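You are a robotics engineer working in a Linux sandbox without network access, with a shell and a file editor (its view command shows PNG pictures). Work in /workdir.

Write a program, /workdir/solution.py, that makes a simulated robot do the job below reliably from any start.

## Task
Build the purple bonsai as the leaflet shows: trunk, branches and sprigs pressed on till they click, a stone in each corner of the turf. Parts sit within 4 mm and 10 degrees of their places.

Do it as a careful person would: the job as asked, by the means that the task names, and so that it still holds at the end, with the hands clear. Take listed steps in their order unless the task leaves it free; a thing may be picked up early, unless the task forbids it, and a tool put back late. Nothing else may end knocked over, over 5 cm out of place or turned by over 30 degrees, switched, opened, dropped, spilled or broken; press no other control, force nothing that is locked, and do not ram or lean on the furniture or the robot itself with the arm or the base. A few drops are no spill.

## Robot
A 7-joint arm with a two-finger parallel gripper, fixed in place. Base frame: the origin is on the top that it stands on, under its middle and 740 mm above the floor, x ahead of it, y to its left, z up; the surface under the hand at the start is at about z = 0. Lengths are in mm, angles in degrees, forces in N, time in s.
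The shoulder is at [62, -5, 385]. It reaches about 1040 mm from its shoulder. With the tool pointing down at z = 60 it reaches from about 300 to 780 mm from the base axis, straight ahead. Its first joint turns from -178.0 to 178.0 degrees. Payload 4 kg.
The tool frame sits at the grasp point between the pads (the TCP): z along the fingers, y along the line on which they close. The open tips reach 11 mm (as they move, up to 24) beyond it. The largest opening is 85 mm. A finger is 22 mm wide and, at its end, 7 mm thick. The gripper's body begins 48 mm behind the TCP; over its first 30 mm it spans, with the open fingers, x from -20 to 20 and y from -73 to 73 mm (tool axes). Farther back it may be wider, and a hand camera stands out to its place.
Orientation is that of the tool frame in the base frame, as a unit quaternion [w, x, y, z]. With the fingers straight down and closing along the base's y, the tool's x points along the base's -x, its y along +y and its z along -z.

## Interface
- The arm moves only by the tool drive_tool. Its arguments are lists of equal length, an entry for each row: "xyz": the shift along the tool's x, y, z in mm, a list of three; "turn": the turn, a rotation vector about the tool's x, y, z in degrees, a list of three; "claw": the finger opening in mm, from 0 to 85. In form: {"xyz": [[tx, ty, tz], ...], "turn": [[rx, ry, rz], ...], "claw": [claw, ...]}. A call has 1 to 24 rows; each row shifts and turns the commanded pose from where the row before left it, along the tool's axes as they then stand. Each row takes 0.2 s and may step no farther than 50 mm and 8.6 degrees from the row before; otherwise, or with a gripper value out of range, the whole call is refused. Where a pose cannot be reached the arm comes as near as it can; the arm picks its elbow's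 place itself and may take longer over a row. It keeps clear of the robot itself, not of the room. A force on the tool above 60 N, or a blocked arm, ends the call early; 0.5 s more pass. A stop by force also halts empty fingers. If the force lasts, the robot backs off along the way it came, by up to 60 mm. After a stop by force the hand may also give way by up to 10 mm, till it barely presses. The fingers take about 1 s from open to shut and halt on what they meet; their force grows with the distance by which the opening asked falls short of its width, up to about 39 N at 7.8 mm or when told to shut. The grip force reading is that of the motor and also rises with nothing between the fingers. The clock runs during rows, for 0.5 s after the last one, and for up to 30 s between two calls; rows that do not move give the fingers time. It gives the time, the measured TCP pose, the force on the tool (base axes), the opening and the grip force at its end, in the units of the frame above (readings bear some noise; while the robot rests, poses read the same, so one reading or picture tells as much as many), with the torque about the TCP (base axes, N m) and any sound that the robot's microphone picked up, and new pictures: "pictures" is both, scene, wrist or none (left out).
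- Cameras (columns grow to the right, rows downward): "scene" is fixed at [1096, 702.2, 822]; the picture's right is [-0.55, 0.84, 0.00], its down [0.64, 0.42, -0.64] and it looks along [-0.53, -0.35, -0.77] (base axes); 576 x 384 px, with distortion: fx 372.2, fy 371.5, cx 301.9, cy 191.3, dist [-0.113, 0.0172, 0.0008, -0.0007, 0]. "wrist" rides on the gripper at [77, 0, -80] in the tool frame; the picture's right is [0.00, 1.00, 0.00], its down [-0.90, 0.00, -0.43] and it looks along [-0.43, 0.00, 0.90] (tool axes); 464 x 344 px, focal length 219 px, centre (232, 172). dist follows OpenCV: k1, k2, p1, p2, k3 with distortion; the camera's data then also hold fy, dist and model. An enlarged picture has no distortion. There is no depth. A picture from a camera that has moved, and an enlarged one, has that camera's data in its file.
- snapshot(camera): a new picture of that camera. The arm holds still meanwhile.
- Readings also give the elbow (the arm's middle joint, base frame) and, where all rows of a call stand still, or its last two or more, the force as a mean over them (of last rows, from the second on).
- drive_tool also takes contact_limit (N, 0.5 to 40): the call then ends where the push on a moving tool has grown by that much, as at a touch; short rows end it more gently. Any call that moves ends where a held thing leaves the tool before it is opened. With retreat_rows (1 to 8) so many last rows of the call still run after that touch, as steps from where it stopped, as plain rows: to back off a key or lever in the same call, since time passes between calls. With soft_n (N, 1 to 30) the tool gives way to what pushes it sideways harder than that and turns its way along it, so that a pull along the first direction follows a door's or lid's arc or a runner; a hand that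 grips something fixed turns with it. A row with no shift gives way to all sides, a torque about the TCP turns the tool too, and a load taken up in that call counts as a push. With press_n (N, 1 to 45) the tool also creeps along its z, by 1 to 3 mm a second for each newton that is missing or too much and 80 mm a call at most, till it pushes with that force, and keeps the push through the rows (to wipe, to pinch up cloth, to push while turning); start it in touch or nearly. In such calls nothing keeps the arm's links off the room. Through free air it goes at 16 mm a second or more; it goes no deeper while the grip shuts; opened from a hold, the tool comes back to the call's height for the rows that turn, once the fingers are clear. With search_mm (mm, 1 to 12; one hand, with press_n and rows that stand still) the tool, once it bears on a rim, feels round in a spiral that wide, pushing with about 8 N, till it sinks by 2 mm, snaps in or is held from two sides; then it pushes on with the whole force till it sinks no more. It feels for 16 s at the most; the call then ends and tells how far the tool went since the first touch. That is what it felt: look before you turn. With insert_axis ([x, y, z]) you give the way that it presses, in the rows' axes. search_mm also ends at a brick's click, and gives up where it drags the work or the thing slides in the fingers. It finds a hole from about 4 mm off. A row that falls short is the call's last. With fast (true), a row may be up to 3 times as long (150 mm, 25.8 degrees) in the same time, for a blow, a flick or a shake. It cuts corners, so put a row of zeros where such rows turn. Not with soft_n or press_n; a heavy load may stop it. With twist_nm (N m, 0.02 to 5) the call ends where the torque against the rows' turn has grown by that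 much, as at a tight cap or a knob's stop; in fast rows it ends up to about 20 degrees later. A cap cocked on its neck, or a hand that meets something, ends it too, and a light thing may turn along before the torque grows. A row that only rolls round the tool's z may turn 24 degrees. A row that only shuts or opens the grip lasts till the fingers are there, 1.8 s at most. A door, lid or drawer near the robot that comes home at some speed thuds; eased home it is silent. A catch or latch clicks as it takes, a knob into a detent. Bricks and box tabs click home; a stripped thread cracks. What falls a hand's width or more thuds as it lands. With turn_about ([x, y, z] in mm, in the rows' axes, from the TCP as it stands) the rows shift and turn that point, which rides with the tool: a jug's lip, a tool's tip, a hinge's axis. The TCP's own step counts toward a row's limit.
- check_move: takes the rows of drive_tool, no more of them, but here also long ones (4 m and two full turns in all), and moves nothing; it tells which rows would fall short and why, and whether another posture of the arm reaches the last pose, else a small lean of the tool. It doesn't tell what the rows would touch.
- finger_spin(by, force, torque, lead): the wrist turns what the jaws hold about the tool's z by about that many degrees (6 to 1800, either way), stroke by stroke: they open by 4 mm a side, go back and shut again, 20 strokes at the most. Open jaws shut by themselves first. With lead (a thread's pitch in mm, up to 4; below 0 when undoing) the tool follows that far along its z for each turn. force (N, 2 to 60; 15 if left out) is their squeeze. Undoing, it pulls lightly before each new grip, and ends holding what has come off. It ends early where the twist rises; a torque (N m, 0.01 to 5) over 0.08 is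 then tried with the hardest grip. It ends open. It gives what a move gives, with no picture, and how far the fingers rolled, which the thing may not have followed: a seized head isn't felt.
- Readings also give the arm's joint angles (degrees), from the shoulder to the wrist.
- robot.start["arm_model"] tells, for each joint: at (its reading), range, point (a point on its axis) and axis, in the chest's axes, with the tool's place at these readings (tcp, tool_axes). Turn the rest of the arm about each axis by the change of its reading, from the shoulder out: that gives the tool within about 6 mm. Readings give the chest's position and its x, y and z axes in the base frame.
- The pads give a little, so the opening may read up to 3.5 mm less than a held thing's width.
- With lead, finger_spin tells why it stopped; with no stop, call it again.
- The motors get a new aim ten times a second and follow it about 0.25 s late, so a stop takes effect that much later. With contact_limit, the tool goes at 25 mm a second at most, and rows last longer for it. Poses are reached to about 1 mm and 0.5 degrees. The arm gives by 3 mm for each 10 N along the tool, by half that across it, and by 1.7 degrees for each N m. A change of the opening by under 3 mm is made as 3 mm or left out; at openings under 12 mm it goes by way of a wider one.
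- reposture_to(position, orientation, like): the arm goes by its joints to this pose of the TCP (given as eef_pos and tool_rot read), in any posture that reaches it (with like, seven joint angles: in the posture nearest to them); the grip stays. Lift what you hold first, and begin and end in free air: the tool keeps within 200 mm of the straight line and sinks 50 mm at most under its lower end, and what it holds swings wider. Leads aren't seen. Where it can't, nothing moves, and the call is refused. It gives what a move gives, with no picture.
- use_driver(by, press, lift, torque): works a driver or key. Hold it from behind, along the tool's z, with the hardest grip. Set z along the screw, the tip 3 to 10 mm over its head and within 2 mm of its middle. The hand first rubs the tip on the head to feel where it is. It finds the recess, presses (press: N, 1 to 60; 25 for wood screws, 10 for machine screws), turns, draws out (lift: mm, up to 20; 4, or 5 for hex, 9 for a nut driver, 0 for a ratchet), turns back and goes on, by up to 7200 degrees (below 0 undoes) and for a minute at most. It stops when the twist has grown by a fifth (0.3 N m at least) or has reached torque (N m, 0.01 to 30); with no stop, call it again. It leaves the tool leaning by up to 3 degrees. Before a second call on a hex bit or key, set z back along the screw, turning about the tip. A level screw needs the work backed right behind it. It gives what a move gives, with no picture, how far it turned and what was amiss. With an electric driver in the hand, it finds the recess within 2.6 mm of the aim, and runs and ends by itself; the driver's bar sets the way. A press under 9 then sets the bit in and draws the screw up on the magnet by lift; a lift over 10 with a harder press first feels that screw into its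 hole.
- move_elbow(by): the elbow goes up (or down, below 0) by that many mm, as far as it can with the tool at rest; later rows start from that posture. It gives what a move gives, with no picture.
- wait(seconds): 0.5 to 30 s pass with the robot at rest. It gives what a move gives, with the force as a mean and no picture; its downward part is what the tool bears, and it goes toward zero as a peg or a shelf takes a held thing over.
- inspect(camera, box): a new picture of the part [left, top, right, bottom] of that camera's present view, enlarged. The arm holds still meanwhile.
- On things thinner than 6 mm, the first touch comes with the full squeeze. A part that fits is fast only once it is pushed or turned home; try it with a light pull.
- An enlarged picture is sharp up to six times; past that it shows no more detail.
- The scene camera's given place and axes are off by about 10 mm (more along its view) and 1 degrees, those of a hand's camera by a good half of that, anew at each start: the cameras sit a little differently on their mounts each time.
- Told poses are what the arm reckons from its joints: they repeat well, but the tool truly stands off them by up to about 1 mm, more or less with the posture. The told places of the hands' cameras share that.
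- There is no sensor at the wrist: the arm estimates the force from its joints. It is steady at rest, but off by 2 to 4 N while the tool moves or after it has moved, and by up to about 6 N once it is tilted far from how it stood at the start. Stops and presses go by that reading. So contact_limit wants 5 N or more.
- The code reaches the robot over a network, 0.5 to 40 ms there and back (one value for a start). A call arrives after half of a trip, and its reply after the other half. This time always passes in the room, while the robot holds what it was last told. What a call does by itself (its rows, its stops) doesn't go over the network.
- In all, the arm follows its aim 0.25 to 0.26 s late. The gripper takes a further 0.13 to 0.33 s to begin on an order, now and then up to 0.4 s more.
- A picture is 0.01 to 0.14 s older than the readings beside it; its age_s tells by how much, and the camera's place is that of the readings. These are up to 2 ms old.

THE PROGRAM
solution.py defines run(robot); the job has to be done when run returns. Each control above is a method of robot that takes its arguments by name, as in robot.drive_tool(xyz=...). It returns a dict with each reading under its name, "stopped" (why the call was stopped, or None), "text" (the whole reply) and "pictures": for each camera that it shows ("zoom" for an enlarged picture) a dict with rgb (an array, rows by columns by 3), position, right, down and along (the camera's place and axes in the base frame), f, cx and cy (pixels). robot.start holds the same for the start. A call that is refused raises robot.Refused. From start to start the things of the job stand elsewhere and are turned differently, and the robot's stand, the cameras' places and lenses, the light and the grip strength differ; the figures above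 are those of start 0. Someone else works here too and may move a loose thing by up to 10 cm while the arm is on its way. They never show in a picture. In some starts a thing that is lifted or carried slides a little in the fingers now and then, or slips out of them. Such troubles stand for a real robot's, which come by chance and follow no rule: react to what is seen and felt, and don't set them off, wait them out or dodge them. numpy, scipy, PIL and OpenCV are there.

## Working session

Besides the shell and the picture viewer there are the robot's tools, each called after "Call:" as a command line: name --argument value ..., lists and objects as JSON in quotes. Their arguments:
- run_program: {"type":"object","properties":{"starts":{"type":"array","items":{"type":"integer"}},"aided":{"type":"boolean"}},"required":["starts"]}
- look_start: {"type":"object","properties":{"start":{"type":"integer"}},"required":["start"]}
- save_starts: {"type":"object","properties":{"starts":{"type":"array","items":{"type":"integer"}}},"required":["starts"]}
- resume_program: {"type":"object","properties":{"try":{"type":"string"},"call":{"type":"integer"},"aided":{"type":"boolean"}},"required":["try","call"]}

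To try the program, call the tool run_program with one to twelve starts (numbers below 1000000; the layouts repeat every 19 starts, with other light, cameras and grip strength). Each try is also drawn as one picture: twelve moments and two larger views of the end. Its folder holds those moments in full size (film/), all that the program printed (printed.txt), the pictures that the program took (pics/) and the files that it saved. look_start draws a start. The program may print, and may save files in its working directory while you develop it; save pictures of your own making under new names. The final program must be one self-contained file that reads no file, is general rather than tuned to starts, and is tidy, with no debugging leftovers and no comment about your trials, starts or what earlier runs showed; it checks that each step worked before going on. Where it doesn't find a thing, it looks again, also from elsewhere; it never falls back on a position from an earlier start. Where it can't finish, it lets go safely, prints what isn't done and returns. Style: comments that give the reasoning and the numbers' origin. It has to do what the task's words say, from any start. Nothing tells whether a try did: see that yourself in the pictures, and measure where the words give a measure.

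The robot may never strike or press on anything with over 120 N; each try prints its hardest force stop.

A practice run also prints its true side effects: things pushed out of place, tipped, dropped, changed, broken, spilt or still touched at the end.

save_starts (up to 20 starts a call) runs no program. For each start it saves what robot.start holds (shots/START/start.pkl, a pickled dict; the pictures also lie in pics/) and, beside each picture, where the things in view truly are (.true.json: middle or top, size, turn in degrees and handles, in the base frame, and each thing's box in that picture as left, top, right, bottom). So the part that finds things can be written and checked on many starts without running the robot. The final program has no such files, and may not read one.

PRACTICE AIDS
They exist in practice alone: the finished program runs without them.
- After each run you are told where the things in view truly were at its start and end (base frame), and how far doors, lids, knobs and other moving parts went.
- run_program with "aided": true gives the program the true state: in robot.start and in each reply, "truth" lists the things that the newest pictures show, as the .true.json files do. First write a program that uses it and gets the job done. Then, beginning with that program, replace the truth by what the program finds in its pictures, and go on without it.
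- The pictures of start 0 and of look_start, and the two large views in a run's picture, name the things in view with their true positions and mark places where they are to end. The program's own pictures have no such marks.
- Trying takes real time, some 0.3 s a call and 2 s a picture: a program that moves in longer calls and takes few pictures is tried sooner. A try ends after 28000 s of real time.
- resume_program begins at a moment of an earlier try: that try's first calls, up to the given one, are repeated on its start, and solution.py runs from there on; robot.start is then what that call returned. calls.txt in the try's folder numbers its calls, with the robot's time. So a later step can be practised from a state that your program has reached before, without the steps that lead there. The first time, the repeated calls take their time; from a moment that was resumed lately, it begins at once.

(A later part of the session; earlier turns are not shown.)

```bash
cd /workdir && cat src/60_arm.py src/50_plan.py
```

```text
# ---------------------------------------------------------------- driving the arm

GIVE = 0.33  # mm for each N: the least that arm, pads and part give together, so making way by this never overshoots


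class Arm:
    """The robot's controls, with what has to be remembered between calls."""

    def __init__(self, robot):
        self.robot, self.reading = robot, robot.start
        self.kin = Kinematics(robot.start)
        self.aim = self.tool  # rows count from the commanded pose, not from the measured one
        self.claw = 85.0
        self.mount = NOMINAL_MOUNT
        scene, self.wrist = (robot.start["pictures"][camera] for camera in ("scene", "wrist"))
        self.gains = dict(scene=colour_gains(scene["rgb"].reshape(-1, 3)), wrist=np.ones(3))  # table and wall are both of wood
        self.scene = View(dict(scene, gains=self.gains["scene"]), robot_body(self.kin, self.joints, self.opening), self.tool)
        self.settled, self.scene_is_calibrated = True, False
        self.clicks = 0  # how many snaps the microphone has heard

    @property
    def tool(self):
        w, x, y, z = self.reading["tool_rot"]
        return pose(self.reading["eef_pos"], Rotation.from_quat([x, y, z, w]).as_matrix())

    @property
    def joints(self):
        return np.array(self.reading["joint angles"], float)

    @property
    def opening(self):
        return float(self.reading["grip_width"])

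    @property
    def force(self):
        return np.array(self.reading["ft_force"], float)

    def call(self, control, **arguments):
        try:
            self.reading = getattr(self.robot, control)(**arguments)
        except self.robot.Refused as refusal:
            raise NoWay(f"{control} was refused: {refusal}") from None
        self.settled = False
        DEV["cpu"] = time.process_time()  # DEV
        self.listen(self.reading)
        log(control, {k: v for k, v in arguments.items() if k not in ("xyz", "turn", "claw", "like", "orientation", "position")}, "->", brief(self.reading))  # DEV
        return self.reading["stopped"]

    def listen(self, reply):
        heard = [line for line in reply["text"].splitlines() if line.startswith("heard")]
        self.clicks += sum(line.count("snap") + line.count("click") for line in heard)

    def drive(self, poses, **options):
        """Rows through these poses. Returns why the call was stopped, or None."""
        steps = inv(np.array([self.aim, *poses[:-1]])) @ np.array(poses)
        stopped = self.call("drive_tool", xyz=steps[:, :3, 3].tolist(), turn=rotvec(steps[:, :3, :3]).tolist(),
                            claw=[self.claw] * len(poses), **options)
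        self.aim = self.tool if stopped or "press_n" in options or gap(self.tool, poses[-1])[0] > 6 else poses[-1]
        return stopped

    def line(self, target, step=25.0, **options):
        """Straight to a pose, ending with a still row in which the arm catches up."""
        distance, angle = gap(self.aim, target)
        count = int(np.clip(np.ceil(max(distance / step, angle / 6)), 1, 23))
        return self.drive([between(self.aim, target, k / count) for k in range(1, count + 1)] + [target], **options)

    def glide(self, target, step=25.0):
        """A straight move that should meet nothing."""
        stopped = self.line(target, step)
        if stopped or gap(self.tool, target)[0] > 6:
            raise Blocked(f"a straight move fell short ({stopped})")
        self.settled = True

    def push(self, force, aside=0.0):
        """Pushes straight down."""
        self.drive([shifted(self.aim, aside)] * 4, press_n=force, insert_axis=(-self.aim[2, :3]).tolist())

    def press(self, forces, clicks, floor):
        """Presses harder and harder till a new click is heard, or till the tool is so low that the fingers must be
        sliding (which it returns), and takes the load off again. Under load the arm does not give straight: a third
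        of a push goes sideways and would cock the part, so it makes way for that."""
        before, given = self.force, np.zeros(3)
        for force in forces:
            if self.clicks == clicks and self.tool[2, 3] > floor:
                aside = GIVE * (self.force - before) * [1, 1, 0]
                self.push(force, aside)
                given += aside
                log("pressed", force, "%.1f" % (self.tool[2, 3] - floor), given)  # DEV
        sunk = self.tool[2, 3] <= floor
        for _ in range(4):
            if self.force[2] > 6:
                self.drive([shifted(self.aim, GIVE * self.force[2] * UP - 0.6 * given)] * 2)
                self.aim, given = self.tool, 0.4 * given
        return sunk

    def grip(self, opening):
        opening = float(np.clip(opening, 0, 85))
        if opening != self.claw:
            self.claw = opening
            self.drive([self.aim])

    def rest(self):
        if not self.settled:
            self.call("wait", seconds=0.5)
            self.settled = True

    def follow(self, route):
        """Goes through postures in short hops. On a long one the robot may choose a way of its own, which takes no
        account of the room."""
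        for goal in route:
            start = self.joints
            hops = int(max(np.abs(goal - start) @ JOINT_WEIGHT / 70, np.abs(goal - start).max() / 45)) + 1
            for share in np.arange(1, hops + 1) / hops:
                self.hop(start + share * (goal - start))
        if gap(self.tool, self.aim)[0] > 10:
            self.aim = self.tool
            raise Blocked("the arm did not arrive")

    def hop(self, q, splits=2):
        target = self.kin.forward(q)
        x, y, z, w = Rotation.from_matrix(target[:3, :3]).as_quat().tolist()
        t0, q0 = self.reading["t"] + time.process_time() - DEV.get("cpu", 0), self.joints  # DEV
        try:
            stopped = self.call("reposture_to", position=target[:3, 3].tolist(), orientation=[w, x, y, z], like=q.tolist())
        except NoWay:  # as a rule, only because the wrist passes through its straight posture
            log("   REFUSED hop", q0, q)  # DEV
            if splits == 0:
                raise
            self.hop((self.joints + q) / 2, splits - 1)
            return self.hop(q, splits - 1)
        log("   dq", (self.joints - q).round(), "dt %.1f" % (self.reading["t"] - t0), q0.round(), q.round())  # DEV
        self.aim = target
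        if stopped or gap(self.tool, target)[0] > 40:  # stretched out, it ends up to 20 mm off with nothing in its way
            self.aim = self.tool
            raise Blocked(f"the arm was stopped on its way ({stopped or 'it met something'})")

    def camera(self):
        """The hand camera as it stands, without a new picture."""
        return View(self.wrist, hand_body(self.opening), self.tool, self.mount)

    def look(self, at=None, radius=None, camera="wrist"):
        """A new picture: the whole view, or enlarged to show a ball of this radius round a point."""
        self.rest()
        whole = self.camera() if camera == "wrist" else self.scene
        if at is None or not whole.shows(at):
            reply = self.robot.snapshot(camera=camera)
        else:
            middle, depth = whole.project(at)
            share = np.clip(2 * radius * whole.focal[1] / depth / whole.size[1], 1 / 6, 1)
            corner = np.clip(middle - share * whole.size / 2, 0, (1 - share) * whole.size)
            reply = self.robot.inspect(camera=camera, box=[*corner.tolist(), *(corner + share * whole.size).tolist()])
        self.listen(reply)
        self.reading = dict(self.reading, t=reply.get("t", self.reading["t"])); DEV["cpu"] = time.process_time()  # DEV
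        picture = dict(reply["pictures"].get("zoom") or reply["pictures"][camera], gains=self.gains[camera])
        DEV["truth"] = reply.get("truth")  # DEV
        if camera == "wrist":
            view = View(picture, hand_body(self.opening), self.tool, self.mount)
        else:
            view = View(picture, robot_body(self.kin, self.joints, self.opening), self.tool)
            view.pose = self.scene.pose
        keep(view, picture, self)  # DEV
        return view


# ---------------------------------------------------------------- keeping clear and planning

class Trouble(Exception):
    """A step did not work as planned."""


class NoWay(Trouble):
    """There is no way to a place, or the robot would not go it."""


class Blocked(Trouble):
    """A move that was thought to be free did not get to its end."""


def faces(corners):
    """The planes (outward normal, offset) of a convex block."""
    return np.unique(ConvexHull(corners).equations.round(4), axis=0).astype(np.float32)


# The robot's own stand, measured in pictures: the plate, the foot under it, the pole and the arm's column.
STAND_BLOCKS = [faces(block((-97, 123), (-135, 220), (50, 104))), faces(drum(0, 0, -10, 60, 115, count=8)),
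                faces(drum(-55, 175, 100, 1500, 45, count=8))]
STAND_BALLS = loop_balls([(-89, -127, 96), (115, -127, 96), (115, 212, 96), (-89, 212, 96)], 8, 16)
POLE_HEADING = 123  # seen from the shoulder; the arm cannot swing past it, nor need it go as far the other way
COLUMN = faces(drum(60, 0, 100, 440, 62, count=8))


class Obstacles:
    """What the robot has to keep clear of: convex blocks and balls. Gaps are told up to FAR."""

    FAR = 40.0

    def __init__(self, blocks, balls):
        self.blocks, self.balls = blocks, balls
        self.tree = cKDTree(self.balls[:, :3])

    def block_gap(self, points, radii=0.0, blocks=None):
        """The least gap of each group of balls (groups x balls x 3) to the blocks."""
        points = points.astype(np.float32)
        gaps = np.full(len(points), self.FAR)
        middle = points.mean(1)
        size = norm(points - middle[:, None]).max(1) + np.max(radii)
        for planes in blocks or self.blocks + [COLUMN]:
            near = (middle @ planes[:, :3].T + planes[:, 3]).max(1) < size + self.FAR
            outside = np.full(points[near].shape[:2], -np.inf, np.float32)
            for plane in planes:
                np.maximum(outside, points[near] @ plane[:3] + plane[3], outside)
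            gaps[near] = np.minimum(gaps[near], (outside - radii).min(1))
        return gaps

    def ball_gap(self, points, radii):
        distance, nearest = self.tree.query(points, 3, distance_upper_bound=self.FAR + np.max(radii) + 10)
        return np.minimum(((distance - np.r_[self.balls[:, 3], 0][nearest]).min(-1) - radii).min(1), self.FAR)

    def hand_gap(self, tools, opening, most=FAR):
        near = self.balls[cKDTree(tools[:, :3, 3] - 110 * tools[:, :3, 2]).query(self.balls[:, :3])[0] < 170 + most]
        return np.minimum(self.block_gap(apply(tools, hand_corners(opening))), gap_to_balls(tools, opening, near, most=most))

    def load_gap(self, tools, load):
        points = apply(tools, load[:, :3])
        return np.minimum(self.block_gap(points, load[:, 3]), self.ball_gap(points, load[:, 3]))

    def arm_gap(self, kin, q):
        """The links, about 95 mm thick, as rows of balls."""
        tools, points, _ = kin.chain(q)
        shoulder, elbow, wrist, flange = points[:, 1], points[:, 3], points[:, 5], tools[:, :3, 3] - 255 * tools[:, :3, 2]
        upper = shoulder[:, None] + np.linspace(0.4, 1, 5)[:, None] * (elbow - shoulder)[:, None]
        fore = np.concatenate([elbow[:, None] + np.linspace(0.15, 1, 6)[:, None] * (wrist - elbow)[:, None], flange[:, None]], 1)
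        return np.minimum.reduce([self.block_gap(upper, 55, self.blocks), self.block_gap(fore, 52), self.ball_gap(fore, 52)])


JOINT_WEIGHT = np.array([1.0, 1.0, 0.6, 0.8, 0.5, 0.6, 0.25])  # about how far each joint swings the hand
SWIVELS = (0, -25, 25, -55, 55, -80)  # the last one reaches round the pole


def short_of(value, wish):
    """0 where a value is as good as wished, rising to 1 as it falls to nothing."""
    return np.clip(1 - value / wish, 0, None)


def best_postures(kin, obstacles, stations, near):
    """For tool poses that follow each other on short straight ways (stations x ways x 4 x 4): the cost of each way
    (inf where the arm cannot go it) and the best posture at its first station."""
    q = np.stack([kin.postures(station, SWIVELS) for station in stations])
    slack = kin.slack(q).min(0)
    fine = (slack > 3) & (np.abs(q - q[0]).max((0, 3)) < 50) & (np.abs(q[0, ..., 0]) < POLE_HEADING)
    cost = np.full(fine.shape, np.inf)
    if fine.any():
        ways = q[:, fine]
        gap_left = np.min([obstacles.arm_gap(kin, postures) for postures in ways[:2]], 0)
        # A straight wrist or elbow makes small moves of the tool into large ones of the joints.
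        bent = short_of(np.abs(ways[..., 5]).min(0), 25) + short_of(ways[..., 3].min(0), 25)
        cost[fine] = np.where(gap_left > 4, 2 * short_of(slack[fine], 15) + 2 * short_of(gap_left, 30) + 2 * bent
                              + np.abs(ways[0] - near) @ JOINT_WEIGHT / 300, np.inf)
    cost += np.tile(np.abs(SWIVELS), 2) / 120
    best = cost.argmin(1)
    rows = np.arange(len(best))
    return cost[rows, best], np.nan_to_num(q[0, rows, best])


BACK_OFF, LIFT = 70.0, 40.0  # the open hand comes and goes along its fingers; the full hand goes up and down


def way_back(tools, upward=False, share=1.0):
    """From a sprig on its pin the open hand rises as it came down, which takes less reach."""
    return shifted(tools, share * (LIFT + 12) * UP) if upward else tools @ pose([0, 0, -share * BACK_OFF])


def rate_grips(kin, obstacles, tools, widths, spare, near, least=1.2, way=UP, upward=False):
    """The cost of taking or leaving a thing with the hand at each of these poses, and the postures there."""
    clear = np.full(len(tools), 8.0)
    for width in np.unique(widths):
        for back, up, opening in ([(0, 0, width)] + [(share, 0, width + spare) for share in (0, 0.3, 0.65, 1)]
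                                  + [(0, u, width) for u in (15, LIFT)]):
            rows = np.nonzero((widths == width) & (clear > least))[0]
            moved = shifted(way_back(tools[rows], upward, back), up * way)
            over_table = apply(moved, hand_corners(opening))[..., 2].min(1, initial=99) > least
            clear[rows[~over_table]] = least
            if over_table.any():
                rows = rows[over_table]
                astray = 0.04 * norm((moved[over_table] - tools[rows])[:, :3, 3])  # the farther from the part, the less is known
                clear[rows] = np.minimum(clear[rows], obstacles.hand_gap(moved[over_table], opening, 8) - astray)
    cost, q = np.full(len(tools), np.inf), np.zeros((len(tools), 7))
    rows = clear > least
    if rows.any():
        at = tools[rows]
        cost[rows], q[rows] = best_postures(kin, obstacles, [at, way_back(at, upward), shifted(at, LIFT * way)], near)
    return cost + 4 * short_of(clear, 7) ** 2, q


def loose_grips(kin, obstacles, part, count=1500):
    """Random pinches on a part's holds, among those that the arm can reach and that keep the hand off the table.
    Near the end of its reach few will do, and only fingers that point away from the shoulder."""
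    way = part.middle - kin.shoulder
    far = np.clip((norm(way) - 800) / 200, 0, 1)
    random, kind, many = np.random.default_rng(part.failures), part.kind, int((20 + 50 * far) * count)
    holds = kind.holds[random.integers(len(kind.holds), size=many)]
    widths = 2 * holds[:, 3]
    fingers = heading(azimuth_of(way) + random.uniform(-1, 1, many) * (180 - 135 * far),
                      -np.degrees(np.arcsin(random.uniform(0.15, 1, many))))
    axes = frame_zy(fingers, np.cross(UP, fingers) + 1e-6) @ axis_turns(UP, random.normal(0, 25, many) + random.choice((0, 180), many))
    upright = fingers[:, 2] < -0.9
    axes[upright] = axes[upright] @ axis_turns(UP, random.uniform(0, 360, upright.sum()))
    depth = random.uniform(3.5, 10, many)  # of the pad past the hold's middle
    offsets = np.column_stack([random.uniform(-5, 5, many), 0 * depth, depth - tip_depth(widths)])
    tools = pose(apply(part.pose, holds[:, :3]), axes) @ pose(offsets)
    rows = np.nonzero((kin.slack(kin.postures(tools, (0, -40, 40))) > 3).any(1))[0][:4 * count]
    for width in np.unique(widths):
        some = rows[widths[rows] == width]
        rows = np.setdiff1d(rows, some[obstacles.block_gap(apply(tools[some], hand_corners(width + kind.spare))) < 1])
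    rows = rows[:count]
    weight_arm = norm(holds[rows, :3] - kind.middle) / 60  # far from its middle a part hangs askew
    return kind.pinches(inv(part.pose) @ tools[rows], widths[rows], 1.5 + weight_arm + short_of(depth[rows], 7))


def waypoints(kin, start, goal):
    """Clouds of postures that may lead round what is in the way: raised ones near the direct way, then farther
    from it, and last with the upper arm upright, where the hand is over everything and can turn at will."""
    random = np.random.default_rng(0)
    for count, scatter in ((50, 10), (200, 30)):
        share = np.r_[np.zeros(count // 4), np.ones(count // 4), random.random(count // 2)]
        cloud = start + share[:, None] * (goal - start)
        cloud += random.normal(0, scatter, cloud.shape) * (0.15 + 4 * share * (1 - share))[:, None]
        tools = kin.forward(cloud) @ pose(np.outer(random.uniform(0, 80, len(cloud)), -UP))
        raised = kin.refine(shifted(tools, np.outer(random.uniform(0, 10 * scatter + 130, len(cloud)), UP)), cloud, 4)[0]
        # With a straight wrist, only the shoulder lifts the hand calmly.
        cloud[:, 1] -= np.sign(cloud[:, 1]) * random.uniform(0, scatter + 15, len(cloud))
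        yield np.vstack([raised, cloud[::2]])
    cloud = start + block((0, 0.5, 1), (0, 0.5, 1), [0])[:, [0, 2, 2, 2, 1, 1, 1]] * (goal - start)
    cloud[:, 1:4] = 0, 0, 80
    yield np.vstack([cloud, raised[:count // 2:5]])


def find_route(kin, obstacles, start, goal, opening, load=None, allowed=None):
    """Postures to go through, joint by joint, or None. Tries the shortest ways through a cloud of postures
    and checks only those. `allowed` says where the tool may be."""

    def gaps(q):
        tools = kin.forward(q)
        found = np.minimum(obstacles.hand_gap(tools, opening, 25), obstacles.arm_gap(kin, q))
        found = found if load is None else np.minimum(found, obstacles.load_gap(tools, load))
        return (found if allowed is None else np.where(allowed(tools[:, :3, 3]), found, -1)), tools[:, :3, 3]

    end_gaps, ends = gaps(np.array([start, goal]))

    def free(q):
        """20 mm to spare, except near an end that is itself closer than that to something."""
        found, places = gaps(q)
        return found > np.minimum(20, (end_gaps - 1.5 + 0.12 * norm(places[:, None] - ends)).min(1))

    def way_is_free(a, b):
        steps = int(np.abs(b - a) @ JOINT_WEIGHT / 1.8) + 3
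        return free(np.linspace(a, b, steps)).all()

    if way_is_free(start, goal):
        return [goal]
    for cloud in waypoints(kin, start, goal):
        nodes = np.vstack([start, goal, cloud[free(cloud) & (kin.slack(cloud) > 4)]])
        length = norm((nodes[:, None] - nodes) * JOINT_WEIGHT) + 12
        length[0, 1] = length[1, 0] = 0  # no link
        known = set()
        for _ in range(max(2 * len(cloud), 150)):
            before = dijkstra(length, indices=1, return_predecessors=True)[1]
            if before[0] < 0:
                break
            route = [0]
            while route[-1] != 1:
                route.append(before[route[-1]])
            for a, b in zip(route, route[1:]):
                if (a, b) not in known and not way_is_free(nodes[a], nodes[b]):
                    length[a, b] = length[b, a] = 0
                    break
                known.add((a, b))
            else:
                return list(nodes[route[1:]])
    return None
```

```bash
cd /workdir && cat src/80_bench.py; cat tmp/ed.py; cat tmp/t56.py
```

```text
# ---------------------------------------------------------------- the work bench: what is where, and moving over it

BLACK_KINDS = (TRUNK, *BRANCHES.values())
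KIT = {SPRIG: 10, STONE: 4, **dict.fromkeys(BLACK_KINDS, 1)}  # how many of each kind the leaflet calls for
LEAFLET = Shape([("white", sheet((-210.4, 210.4), (5, 306)))])
STAND_SCREEN = screen_of([block((-97, 123), (-135, 220), (50, 104)), drum(60, 0, 100, 440, 55, count=8),
                          drum(-55, 175, 100, 600, 35, count=8)])
FAR_REACHES = (20, 15, 10, 6, 4, 3, 2, 1.2, 0.8, 0.6)  # for fits that start from an uncalibrated camera
POT = np.vstack([rounded(117, 72, 14, RIM + 1), rounded(117, 72, 14, 56), rounded(102, 57, 14, 0)])


class Bench:
    def __init__(self, robot):
        self.arm = Arm(robot)
        self.kin = self.arm.kin
        self.planter = self.table = self.leaflet = self.held = None
        self.boards, self.loose = [], []
        self.built = []  # the steps that are done
        self.surveyed, self.counted = False, {}  # how many of each kind the last survey found, loose or built
        self.stock_in_doubt = self.planter_in_doubt = False

    def tree(self):
        return [Part(step.kind, self.planter.pose @ step.seat) for step in self.built]

    def count(self, kind):
        return sum(thing.kind is kind for thing in self.loose + self.built)

    def obstacles(self, without=None):
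        """Till all things are found, the lowest 130 mm over the table count as taken, and the leaflet as larger."""
        doubt = 3 if self.surveyed else 35
        tent = np.vstack([sheet((-212 - doubt, 212 + doubt), (0, 308 + doubt)) - doubt * EY, block((-212, 212), (0, 260), [0])])
        rims = [chain_balls([(*a, 3), (*b, 3)], 8) for a, b in ((tent[0], tent[1]), (tent[1], tent[3]), (tent[3], tent[2]))]
        walls = [[0, -1, 0, TABLE_DEPTH - 45], [-1, 0, 0, TABLE_HALF + 250]]  # the bamboo wall's rails; the side wall
        things = [thing for thing in (self.planter, *self.boards, *self.loose, *self.tree()) if thing is not without]
        blocks = [np.float32([[0, 0, 1, 0 if self.surveyed else -130]]), faces(apply(self.leaflet, tent)), *STAND_BLOCKS,
                  *(np.float32([wall] @ inv(self.table)) for wall in walls),
                  *(faces(apply(thing.pose, thing.kind.core)) for thing in things if thing.kind.core is not None)]
        balls = np.vstack([STAND_BALLS, placed_balls(self.leaflet, np.vstack(rims))] + [thing.balls for thing in things])
        if without is not None and without.on_peg:  # the peg inside it is in nobody's way
            balls = balls[norm(balls[:, :3] - apply(without.pose, [0, 0, 6])) > 13]
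        return Obstacles(blocks, balls)

    def to_edge(self, points):
        """How far points are inside the table's edges."""
        x, y, _ = np.moveaxis(apply(inv(self.table), points), -1, 0)
        return np.minimum(TABLE_HALF - np.abs(x), np.minimum(y, TABLE_DEPTH - y))

    def in_planter(self, points, margin=0):
        return np.all(np.abs(apply(inv(self.planter.pose), points)[..., :2]) - margin < [110, 65], -1)

    def travel(self, postures, tools, costs, obstacles):
        """To the cheapest of these tool poses that there is a way to, in about its posture. Returns its number, or
        None. What is carried keeps off the table's edges if it can, in case it should slip."""
        load = self.held.balls if self.held else None
        for wary in (True, False) if self.held else (False,):
            left = costs.copy()
            for _ in range(min(np.isfinite(costs).sum(), 6)):
                k = np.argmin(left)
                q, miss = self.kin.refine(tools[k], postures[k])
                ends = np.array([self.arm.tool[:3, 3], tools[k, :3, 3]])

                def allowed(places):
                    near_an_end = self.to_edge(ends) - 25 + 0.15 * norm((places[:, None] - ends)[..., :2])
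                    return self.to_edge(places) > np.minimum(120, near_an_end.min(1))

                route = miss < 2 and find_route(self.kin, obstacles, self.arm.joints, q, round(self.arm.opening), load,
                                                allowed if wary else None)
                log("route", route and len(route), "miss %.1f" % miss, q.round(), wary)  # DEV
                if route:
                    with suppress(NoWay):  # the robot keeps clear of itself by rules of its own
                        self.arm.follow(route)
                        return k
                # Postures like this one will hardly do better, and near ones are the easiest to get to.
                left += 1.5 * short_of(np.abs(postures - q) @ JOINT_WEIGHT, 150) + np.abs(postures - self.arm.joints) @ JOINT_WEIGHT / 300
                left[k] = np.inf

    def vantage(self, target, distance, unlike=(), elevations=(88, 70, 55), rolled=False, steep=False):
        """Shows the hand camera a target, from a side (or with a roll) unlike that of earlier views. The target is
        put 12 degrees above the picture's middle, away from the fingers."""
        obstacles = self.obstacles()
        sides = np.vstack([heading(np.arange(0, 360, 30.0 if e < 85 else 360), e) for e in elevations])
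        sight = target + sides[:, None] * np.arange(55, distance, 12)[:, None]
        hidden = short_of(np.minimum(obstacles.ball_gap(sight, 0), obstacles.block_gap(sight)), 20) if self.surveyed else 0 * sides[:, 0]
        axes = frame_zy(-sides, EY)[:, None] @ axis_turns(UP, np.arange(0, 360, 30.0)) @ rot([-12, 0, 0])
        cameras = pose((target + distance * sides)[:, None], axes).reshape(-1, 4, 4)
        tools = cameras @ inv(self.arm.mount)
        cost, q = best_postures(self.kin, obstacles, [tools], self.arm.joints)
        cost += np.repeat(6 * hidden + 3 * steep * norm(sides[:, :2]), axes.shape[1])
        cost += np.where(obstacles.hand_gap(tools, round(self.arm.opening)) > 25, 0, np.inf)
        for view in unlike:
            cost += 5 * short_of(angle_between(cameras[:, :3, 3] - target, view.pose[:3, 3] - target), 42)
            cost += 3 * rolled * short_of(angle_between(cameras[:, :3, 0], view.pose[:3, 0]), 80)
        if self.travel(q, tools, cost, obstacles) is None:
            if distance > 450:
                raise Trouble("no place to look from")
            self.vantage(target, distance + 90, unlike, elevations, rolled, steep)

    def look_round(self, target, distance, radius, count, elevations=(88, 70, 55), from_above=False):
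        views = []
        for _ in range(count):
            self.vantage(target, distance, views, elevations, steep=from_above and not views)
            views.append(self.arm.look(target, radius).behind([self.held] if self.held else []))
        return views

    def find_room(self, view):
        planter = self.planter.pose if self.planter else find_planter([view])
        leaflet = None if planter is None else find_leaflet([view], planter)
        if leaflet is not None:
            self.planter = self.planter or Part(PLANTER, planter, play=(15, 15, 0.5, 0.05, 0.05, 5))
            self.leaflet, self.table = leaflet, find_table([view], leaflet)
        return leaflet is not None

    def table_pixels(self, view):
        """What a view shows of the table and the boards round the planter, as the camera gave it."""
        places, inside = self.places(self.planter.pose[:3, 3], 300)
        places = places[~inside & (self.screened([view])[0].probe("open", places) > 0.99)]
        return sample(view.raw, view.project(places)[0])

    def calibrate(self):
        """Finds the planter, and with it how the two cameras really sit. Returns the views."""
        arm = self.arm
        arm.glide(shifted(arm.aim, max(420 - arm.aim[2, 3], 20) * UP))  # the leaflet is 270 mm high
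        if not self.find_room(arm.scene) and not self.find_room(arm.look(camera="scene")):
            raise Trouble("the planter and the leaflet are not to be seen")
        DEV["tag"] = "cal"  # DEV
        views = []
        for distance in (400, 300, 260, 330, 260, 400):
            middle = apply(self.planter.pose, [0, 0, 60])
            self.vantage(middle, distance, views, rolled=True)
            if not views:
                arm.gains = dict(wrist=colour_gains(self.table_pixels(arm.look())), scene=colour_gains(self.table_pixels(arm.scene)))
                log("gains", arm.gains["wrist"] * 100, arm.gains["scene"] * 100)  # DEV
            views.append(arm.look(middle, 130 if distance < 400 else 220))
            if len(views) in (1, 3) and (found := find_planter(views)) is not None:
                self.planter.pose = found
        rough = self.planter.pose
        for shift in block((0, -8, 8), (0, -8, 8), [0]):  # a fit may get caught on a wrong edge of the rim
            self.planter.pose = rough
            arm.mount = fit([self.planter], views, 2 * FAR_REACHES, shifted(NOMINAL_MOUNT, shift))
            if self.planter.match > 0.5:
                break
        ends = self.planter.pose @ level_poses([0, 0, 0], 180)
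        self.planter.pose = ends[probe_score(ends, DISC_PROBES, views).argmax()]
        arm.mount = fit([self.planter], views, mount=arm.mount)
        log("planter", self.planter.pose[:3, 3], azimuth_of(self.planter.pose[:3, 0]), "match", self.planter.match, probe_score(ends, DISC_PROBES, views), "mount", arm.mount[:3, 3])  # DEV
        if self.planter.match < 0.5:
            raise Trouble("the planter could not be measured")
        return views

    def screened(self, views, pot=True):
        """The views, knowing what stands in the way of the loose parts."""
        screens = [STAND_SCREEN, screen_of([sheet((-215, 215), (0, 312))], self.leaflet)]
        screens += bool(pot) * [screen_of([POT], self.planter.pose)]
        return [view.behind(screens + self.tree()) for view in views]

    def assembly(self, play, pivot=(0, 0, 0)):
        """The planter and all that is on it, as one body. Stones lie less exactly, so they only hide things. A pin
        can still be made out through the outer leaves of a crown."""
        solids, limbs = [(COLOURS[colour], corners) for colour, corners in PLANTER.shape.solids], []
        for step in self.built:
            shape = sprig_shape(bush=0.75) if step.kind is SPRIG else step.kind.shape
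            if step.kind is SPRIG:  # it covers its pin
                solids = [solid for solid in solids if solid[0] != "green" or norm(solid[1].mean(0) - step.seat[:3, 3]) > 15]
            solids += [("hidden" if step.kind is STONE else COLOURS[colour], apply(step.seat, corners))
                       for colour, corners in shape.solids]
            limbs += [placed_balls(step.seat, limb) for limb in shape.limbs]
        return Body(Shape(solids, limbs), self.planter.pose, play, pivot=pivot)

    def follow_planter(self, views):
        """Finds the planter again, where it was or elsewhere."""
        found = find_planter(views)
        starts = [self.planter.pose, *([] if found is None else found @ level_poses([0, 0, 0], 180))]
        bodies = []
        for start in starts:
            if angle_between(start[:3, 0], self.planter.pose[:3, 0]) < 90:
                bodies.append(self.assembly((8, 8, 0.3, 0.05, 0.05, 4)))
                bodies[-1].pose = start
                fit(bodies[-1:], views, (12, 8, 5, 3, 2, 1.2, 0.8))
        log("follow planter", [(b.pose[:3, 3], b.match) for b in bodies])  # DEV
        best = max(bodies, key=lambda body: body.match)
        if best.match > 0.3:
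            self.planter.pose = best.pose

    def watch_planter(self):
        """Someone may have moved the planter, or the hand may have dragged it. The scene camera tells."""
        DEV["tag"] = "watch"  # DEV
        middle, body = apply(self.planter.pose, [0, 0, 100]), self.assembly((4, 4, 0.3, 0.05, 0.05, 2))
        view = self.arm.look(middle, 170, "scene")
        fit([body], [view], (7, 5, 3, 2, 1.2, 0.8))
        log("watch", (body.pose - self.planter.pose)[:3, 3], "%.1f" % gap(body.pose, self.planter.pose)[1], "match %.2f" % body.match, body.seen)  # DEV
        shift, turn = gap(body.pose, self.planter.pose)
        if body.seen > 40 and (body.match < 0.3 or shift > 4 or turn > 2):
            self.follow_planter([self.arm.look(middle, 300, "scene")])
            self.planter_in_doubt = True
        elif body.seen > 100 and body.match > 0.45 and shift > 1.5:
            self.planter.pose = body.pose
        if self.planter_in_doubt:
            self.follow_planter(self.look_round(apply(self.planter.pose, [0, 0, 100]), 330, 160, 2))
            self.planter_in_doubt = False
            self.tune_scene()

    def tune_scene(self):
        """For when the hand camera has just seen the planter. The tree shows the scene camera's own error better than
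        the flat rim did, which leaves it up to 10 mm off at the height of the pins."""
        DEV["tag"] = "tune"  # DEV
        body, view = self.assembly(None), self.arm.look(apply(self.planter.pose, [0, 0, 100]), 170, "scene")
        view.play = SCENE_DOUBT
        for _ in range(2):
            fit([body], [view], (12, 10, 8, 6, 5, 4, 3, 2, 1.2, 0.8))
            view.pose = view.fitted
        log("tune scene", (view.pose - self.arm.scene.pose)[:3, 3], "match %.2f" % body.match, body.seen)  # DEV
        if body.match > 0.45 and body.seen > 100:
            self.arm.scene.pose = view.pose

    def survey(self, views=()):
        """Looks over both halves of the table with both cameras, and finds everything anew. Given the views of the
        calibration, it refines that: from far off, a roll of the hand camera on its mount shows better."""
        arm, halves, wide, close = self.arm, [], [], []
        for x in (330, -370):
            DEV["tag"] = "near" if x > 0 else "far"  # DEV
            halves.append(self.look_round(apply(self.table, [x, 240, 20]), 420, 400, 3))
            DEV["tag"] = "scene"  # DEV
            close.append(arm.look(apply(self.planter.pose, [0, 0, 60]), 150, "scene"))
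            wide.append(arm.look(apply(self.table, [-x, 240, 20]), 300, "scene"))  # the half that the arm is not over
        near, far = halves
        if views:
            before = arm.mount  # DEV
            arm.mount = fit([self.planter], [*views, *near, *far], FAR_REACHES, arm.mount)
            log("mount refit", (arm.mount - before)[:3, 3], rotvec(before[:3, :3].T @ arm.mount[:3, :3]), "match %.2f" % self.planter.match)  # DEV
        for view in close:
            if not arm.scene_is_calibrated and (found := calibrate_scene(view, self.planter.pose)) is not None:
                arm.scene.pose, arm.scene_is_calibrated = found, True
                self.find_room(arm.scene)
        if arm.scene_is_calibrated:
            for half, view in zip((far, near), wide):
                view.pose = arm.scene.pose
                half.append(view)
        if self.counted:
            self.follow_planter([*near, *far])
        leaflet = Body(LEAFLET, self.leaflet, (10, 10, 0.1, 0.1, 0.1, 2))
        fit([leaflet], [view.behind([screen_of([POT], self.planter.pose)]) for view in [*views, *near, *far]], (15, 10, 6, 4, 3, 2))
        log("leaflet match", leaflet.match, (leaflet.pose - self.leaflet)[:3, 3])  # DEV
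        self.leaflet, self.surveyed = leaflet.pose, True
        places = block(np.arange(100, 550, 20), np.arange(100, 450, 20), [0])  # each board is on its own half of the table
        boards = [find_board(kind, self.screened(some), apply(self.table, places * [side, 1, 1]))
                  for kind, some, side in zip(BOARDS, (near, far), (1, -1))]
        self.boards, self.loose = [board for board in boards if board], []
        self.take_stock([*views, *near, *far], apply(self.table, [0, 300, 0]), 800, KIT)
        missing = [kind for kind in (SPRIG, *BLACK_KINDS) if self.count(kind) < KIT[kind]]
        if missing and any(step.kind is TRUNK for step in self.built):
            self.search_tree([kind for kind in missing if kind is not SPRIG])
        self.stock_in_doubt, self.counted = False, {kind: min(self.count(kind), KIT[kind]) for kind in KIT}

    def search_tree(self, branches):
        """A sprig or one of these branches that has dropped may be caught between the twigs."""
        DEV["tag"] = "tree"  # DEV
        views = self.look_round(apply(self.planter.pose, [0, 0, 170]), 330, 170, 3, (55, 42, 30))
        places = apply(self.planter.pose, block(np.arange(-150, 130, 7), np.arange(-80, 140, 7), np.arange(TURF + 33, 260, 33)))
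        views = [view.behind(self.loose) for view in self.screened(views, pot=False)]
        self.loose += [part for part in find_sprigs(views, places)
                       if not any(norm(part.middle - other.middle) < 25 for other in self.tree())]
        black = [part for level in (TURF + 45, TURF + 90) if branches
                 for part in find_black_parts(branches, views, level, lambda points: self.in_planter(points, 60))]
        self.loose += share_out([part for part in black if part.match > 0.45 and not any(overlap(part, other) for other in self.tree())])
        log("tree", [(p.kind.name[:5], *p.middle.round().astype(int).tolist()) for p in self.loose if p.middle[2] > 100])  # DEV

    def places(self, middle, radius):
        """A fine grid of points on the table, the boards and the turf, and which of them are in the planter."""
        places = around(middle * [1, 1, 0], radius, 7)
        on_leaflet, in_planter = apply(inv(self.leaflet), places), np.abs(apply(inv(self.planter.pose), places))
        inside = np.all(in_planter < [100, 55, 9], 1)
        free = inside | np.any(in_planter > [112, 67, 9], 1)
        free &= (self.to_edge(places) > -12) & (norm(places - middle * [1, 1, 0]) < radius)
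        free &= (np.abs(on_leaflet[:, 0]) > 212) | (on_leaflet[:, 1] < -5)
        for board in self.boards:
            places[np.all(np.abs(apply(inv(board.pose), places)) <= board.kind.core[-1], 1), 2] = BOARD_TOP
        places[inside, 2] = TURF
        return places[free], inside[free]

    def is_phantom(self, part):
        """The rim's corners and the steel peg look like stones, but no stone's middle gets within 10 mm of them."""
        place = apply(inv(self.planter.pose), part.middle)[:2]
        clear = np.all(np.abs(place) < [95, 51]) and norm(place - TRUNK_SEAT[:2, 3]) > 17
        return part.kind is STONE and self.in_planter(part.middle) and not clear

    def take_stock(self, views, middle, radius, kinds):
        """Finds the loose parts of these kinds round a point. They replace those that were thought to be there."""
        places, inside = self.places(middle, radius)
        outer, inner = self.screened(views), self.screened(views, pot=False)
        found, turf_too = [], bool(self.counted and inside.any())  # it is bare at first
        for kind, finder in ((SPRIG, find_sprigs), (STONE, find_stones)):
            if kind in kinds:
                found += finder(outer, places[~inside]) + (finder(inner, places[inside]) if turf_too else [])
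        elsewhere = self.built + [part for part in self.loose if norm((part.middle - middle)[:2]) > radius + 60]
        black = []
        for some, level in [(outer, 0), (inner, TURF)][:1 + turf_too]:
            settled = elsewhere + [part for part in share_out(black) if part.match > 0.5]
            wanted = [kind for kind in BLACK_KINDS if kind in kinds and all(part.kind is not kind for part in settled)]
            black += find_black_parts(wanted, some, level, lambda p: (self.to_edge(p) > 0) & (norm((p - middle)[:, :2]) < radius + 60)
                                      & (self.in_planter(p, 40) | (level == 0))) if wanted else []
        found, black = ([part for part in parts if not any(overlap(part, other) for other in self.tree())] for parts in (found, black))
        found = [part for part in found if not self.is_phantom(part)] + share_out(black)

        def outdated(old):
            in_sight = sum(view.probe("open", ring(old.middle, 12, 6)).min() > 0.5 for view in outer) >= 2
            return (any(new.kind is old.kind and (old.kind in BLACK_KINDS or new.is_at(old)) for new in found)
                    or old.kind in kinds and in_sight and norm((old.middle - middle)[:2]) < radius - 25)

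        self.loose = [old for old in self.loose if not outdated(old)] + found
        for part in found:
            part.views = inner if part.middle[2] > TURF else outer
        log("stock", [(p.kind.name[:5], *p.middle.round().astype(int).tolist(), round(float(angle_between(p.pose[:3, 2], UP)))) for p in found], len(self.loose))  # DEV
        return found


def sub(path, old, new, count=1):
    path=[p for p in __import__('glob').glob('/workdir/src/'+path+'*')][0] if path[0].isdigit() else path
    s=open(path).read(); assert s.count(old)>=1, (path, old); assert count==0 or s.count(old)==1,(path,'twice',old); open(path,'w').write(s.replace(old,new))
def between(path, first, last, new):
    path=[p for p in __import__('glob').glob('/workdir/src/'+path+'*')][0] if path[0].isdigit() else path
    s=open(path).read(); a=s.index(first); b=s.index(last,a) if last else len(s); open(path,'w').write(s[:a]+new+s[b:])
import sys; sys.path.insert(0,'/workdir')
from dev import *
B={}
for f in sorted(glob.glob('/workdir/runs/0[34]*/bench.pkl')): B[int(f.split('start')[1].split('/')[0])%19]=f.split('/')[3]
W=float(sys.argv[1]); order=[int(c) for c in sys.argv[2]]
for n in sorted(B):
    job,steps=loadjob(B[n],'bench'); job.loose=[p for p in job.loose if p.kind is SPRIG]; job.built=steps[:8]
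    f=job.blindness; job.blindness=lambda *a: 2*W*f(*a)
    row=[]
    for k in order:
        s=steps[8+k]; part,seat_cost=job.choose(s); c=job.pick_costs(part,SPRIG.grips)[0]+seat_cost; g=SPRIG.grips['tool'][np.argmin(c)]
        job.loose.remove(part); ob=job.obstacles(); goals=job.planter.pose@s.seat@s.ways; tools=goals@g
        cost,q=rate_grips(job.kin,ob,tools,np.full(len(tools),42.),EASE,job.arm.joints,-2,upward=True); b=f(tools,q,goals[0],ob); j=np.argmin(cost+b)
        clear=ob.hand_gap(tools[j:j+1],45,8)[0]
        if k>=4: row.append('%4.1f/b%.1f/c%2.0f/e%2.0f'%(c.min(),b[j],clear,np.degrees(np.arcsin(-g[2,2]))))
        job.built.append(s)
    print('%2d'%n,*row,flush=True)
```

```bash
cd /workdir && ls runs | tail -8; ls runs/046_start106 | head -20; sed -n 1074,1098p runs/046_start106/calls.txt | cut -c1-330
```

```text
044_start3
044_start7
045_start12
045_start15
046_start106
046_start107
046_start108
046_start109
calls.txt
film
film.png
pics
printed.txt
solution.py
1074 1919.1 s drive_tool
1075 1920.1 s wait
1076 1921.2 s drive_tool
1077 1922.4 s drive_tool
1078 1925.1 s drive_tool
1079 1926.4 s drive_tool
1080 1927.4 s wait
1081 1927.5 s inspect
1082 1927.5 s inspect
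1083 1928.8 s drive_tool
1084 1930.2 s drive_tool
1085 1931.5 s drive_tool
1086 1932.8 s drive_tool
1087 1934.1 s drive_tool
1088 1935.0 s drive_tool
1089 1935.9 s drive_tool
1090 1936.8 s drive_tool
1091 1939.4 s drive_tool
1092 1940.4 s wait
1093 1940.4 s inspect
1094 1940.5 s inspect
1095 1943.3 s reposture_to
1096 1944.3 s wait
1097 1944.4 s inspect
1098 1945.7 s drive_tool
```

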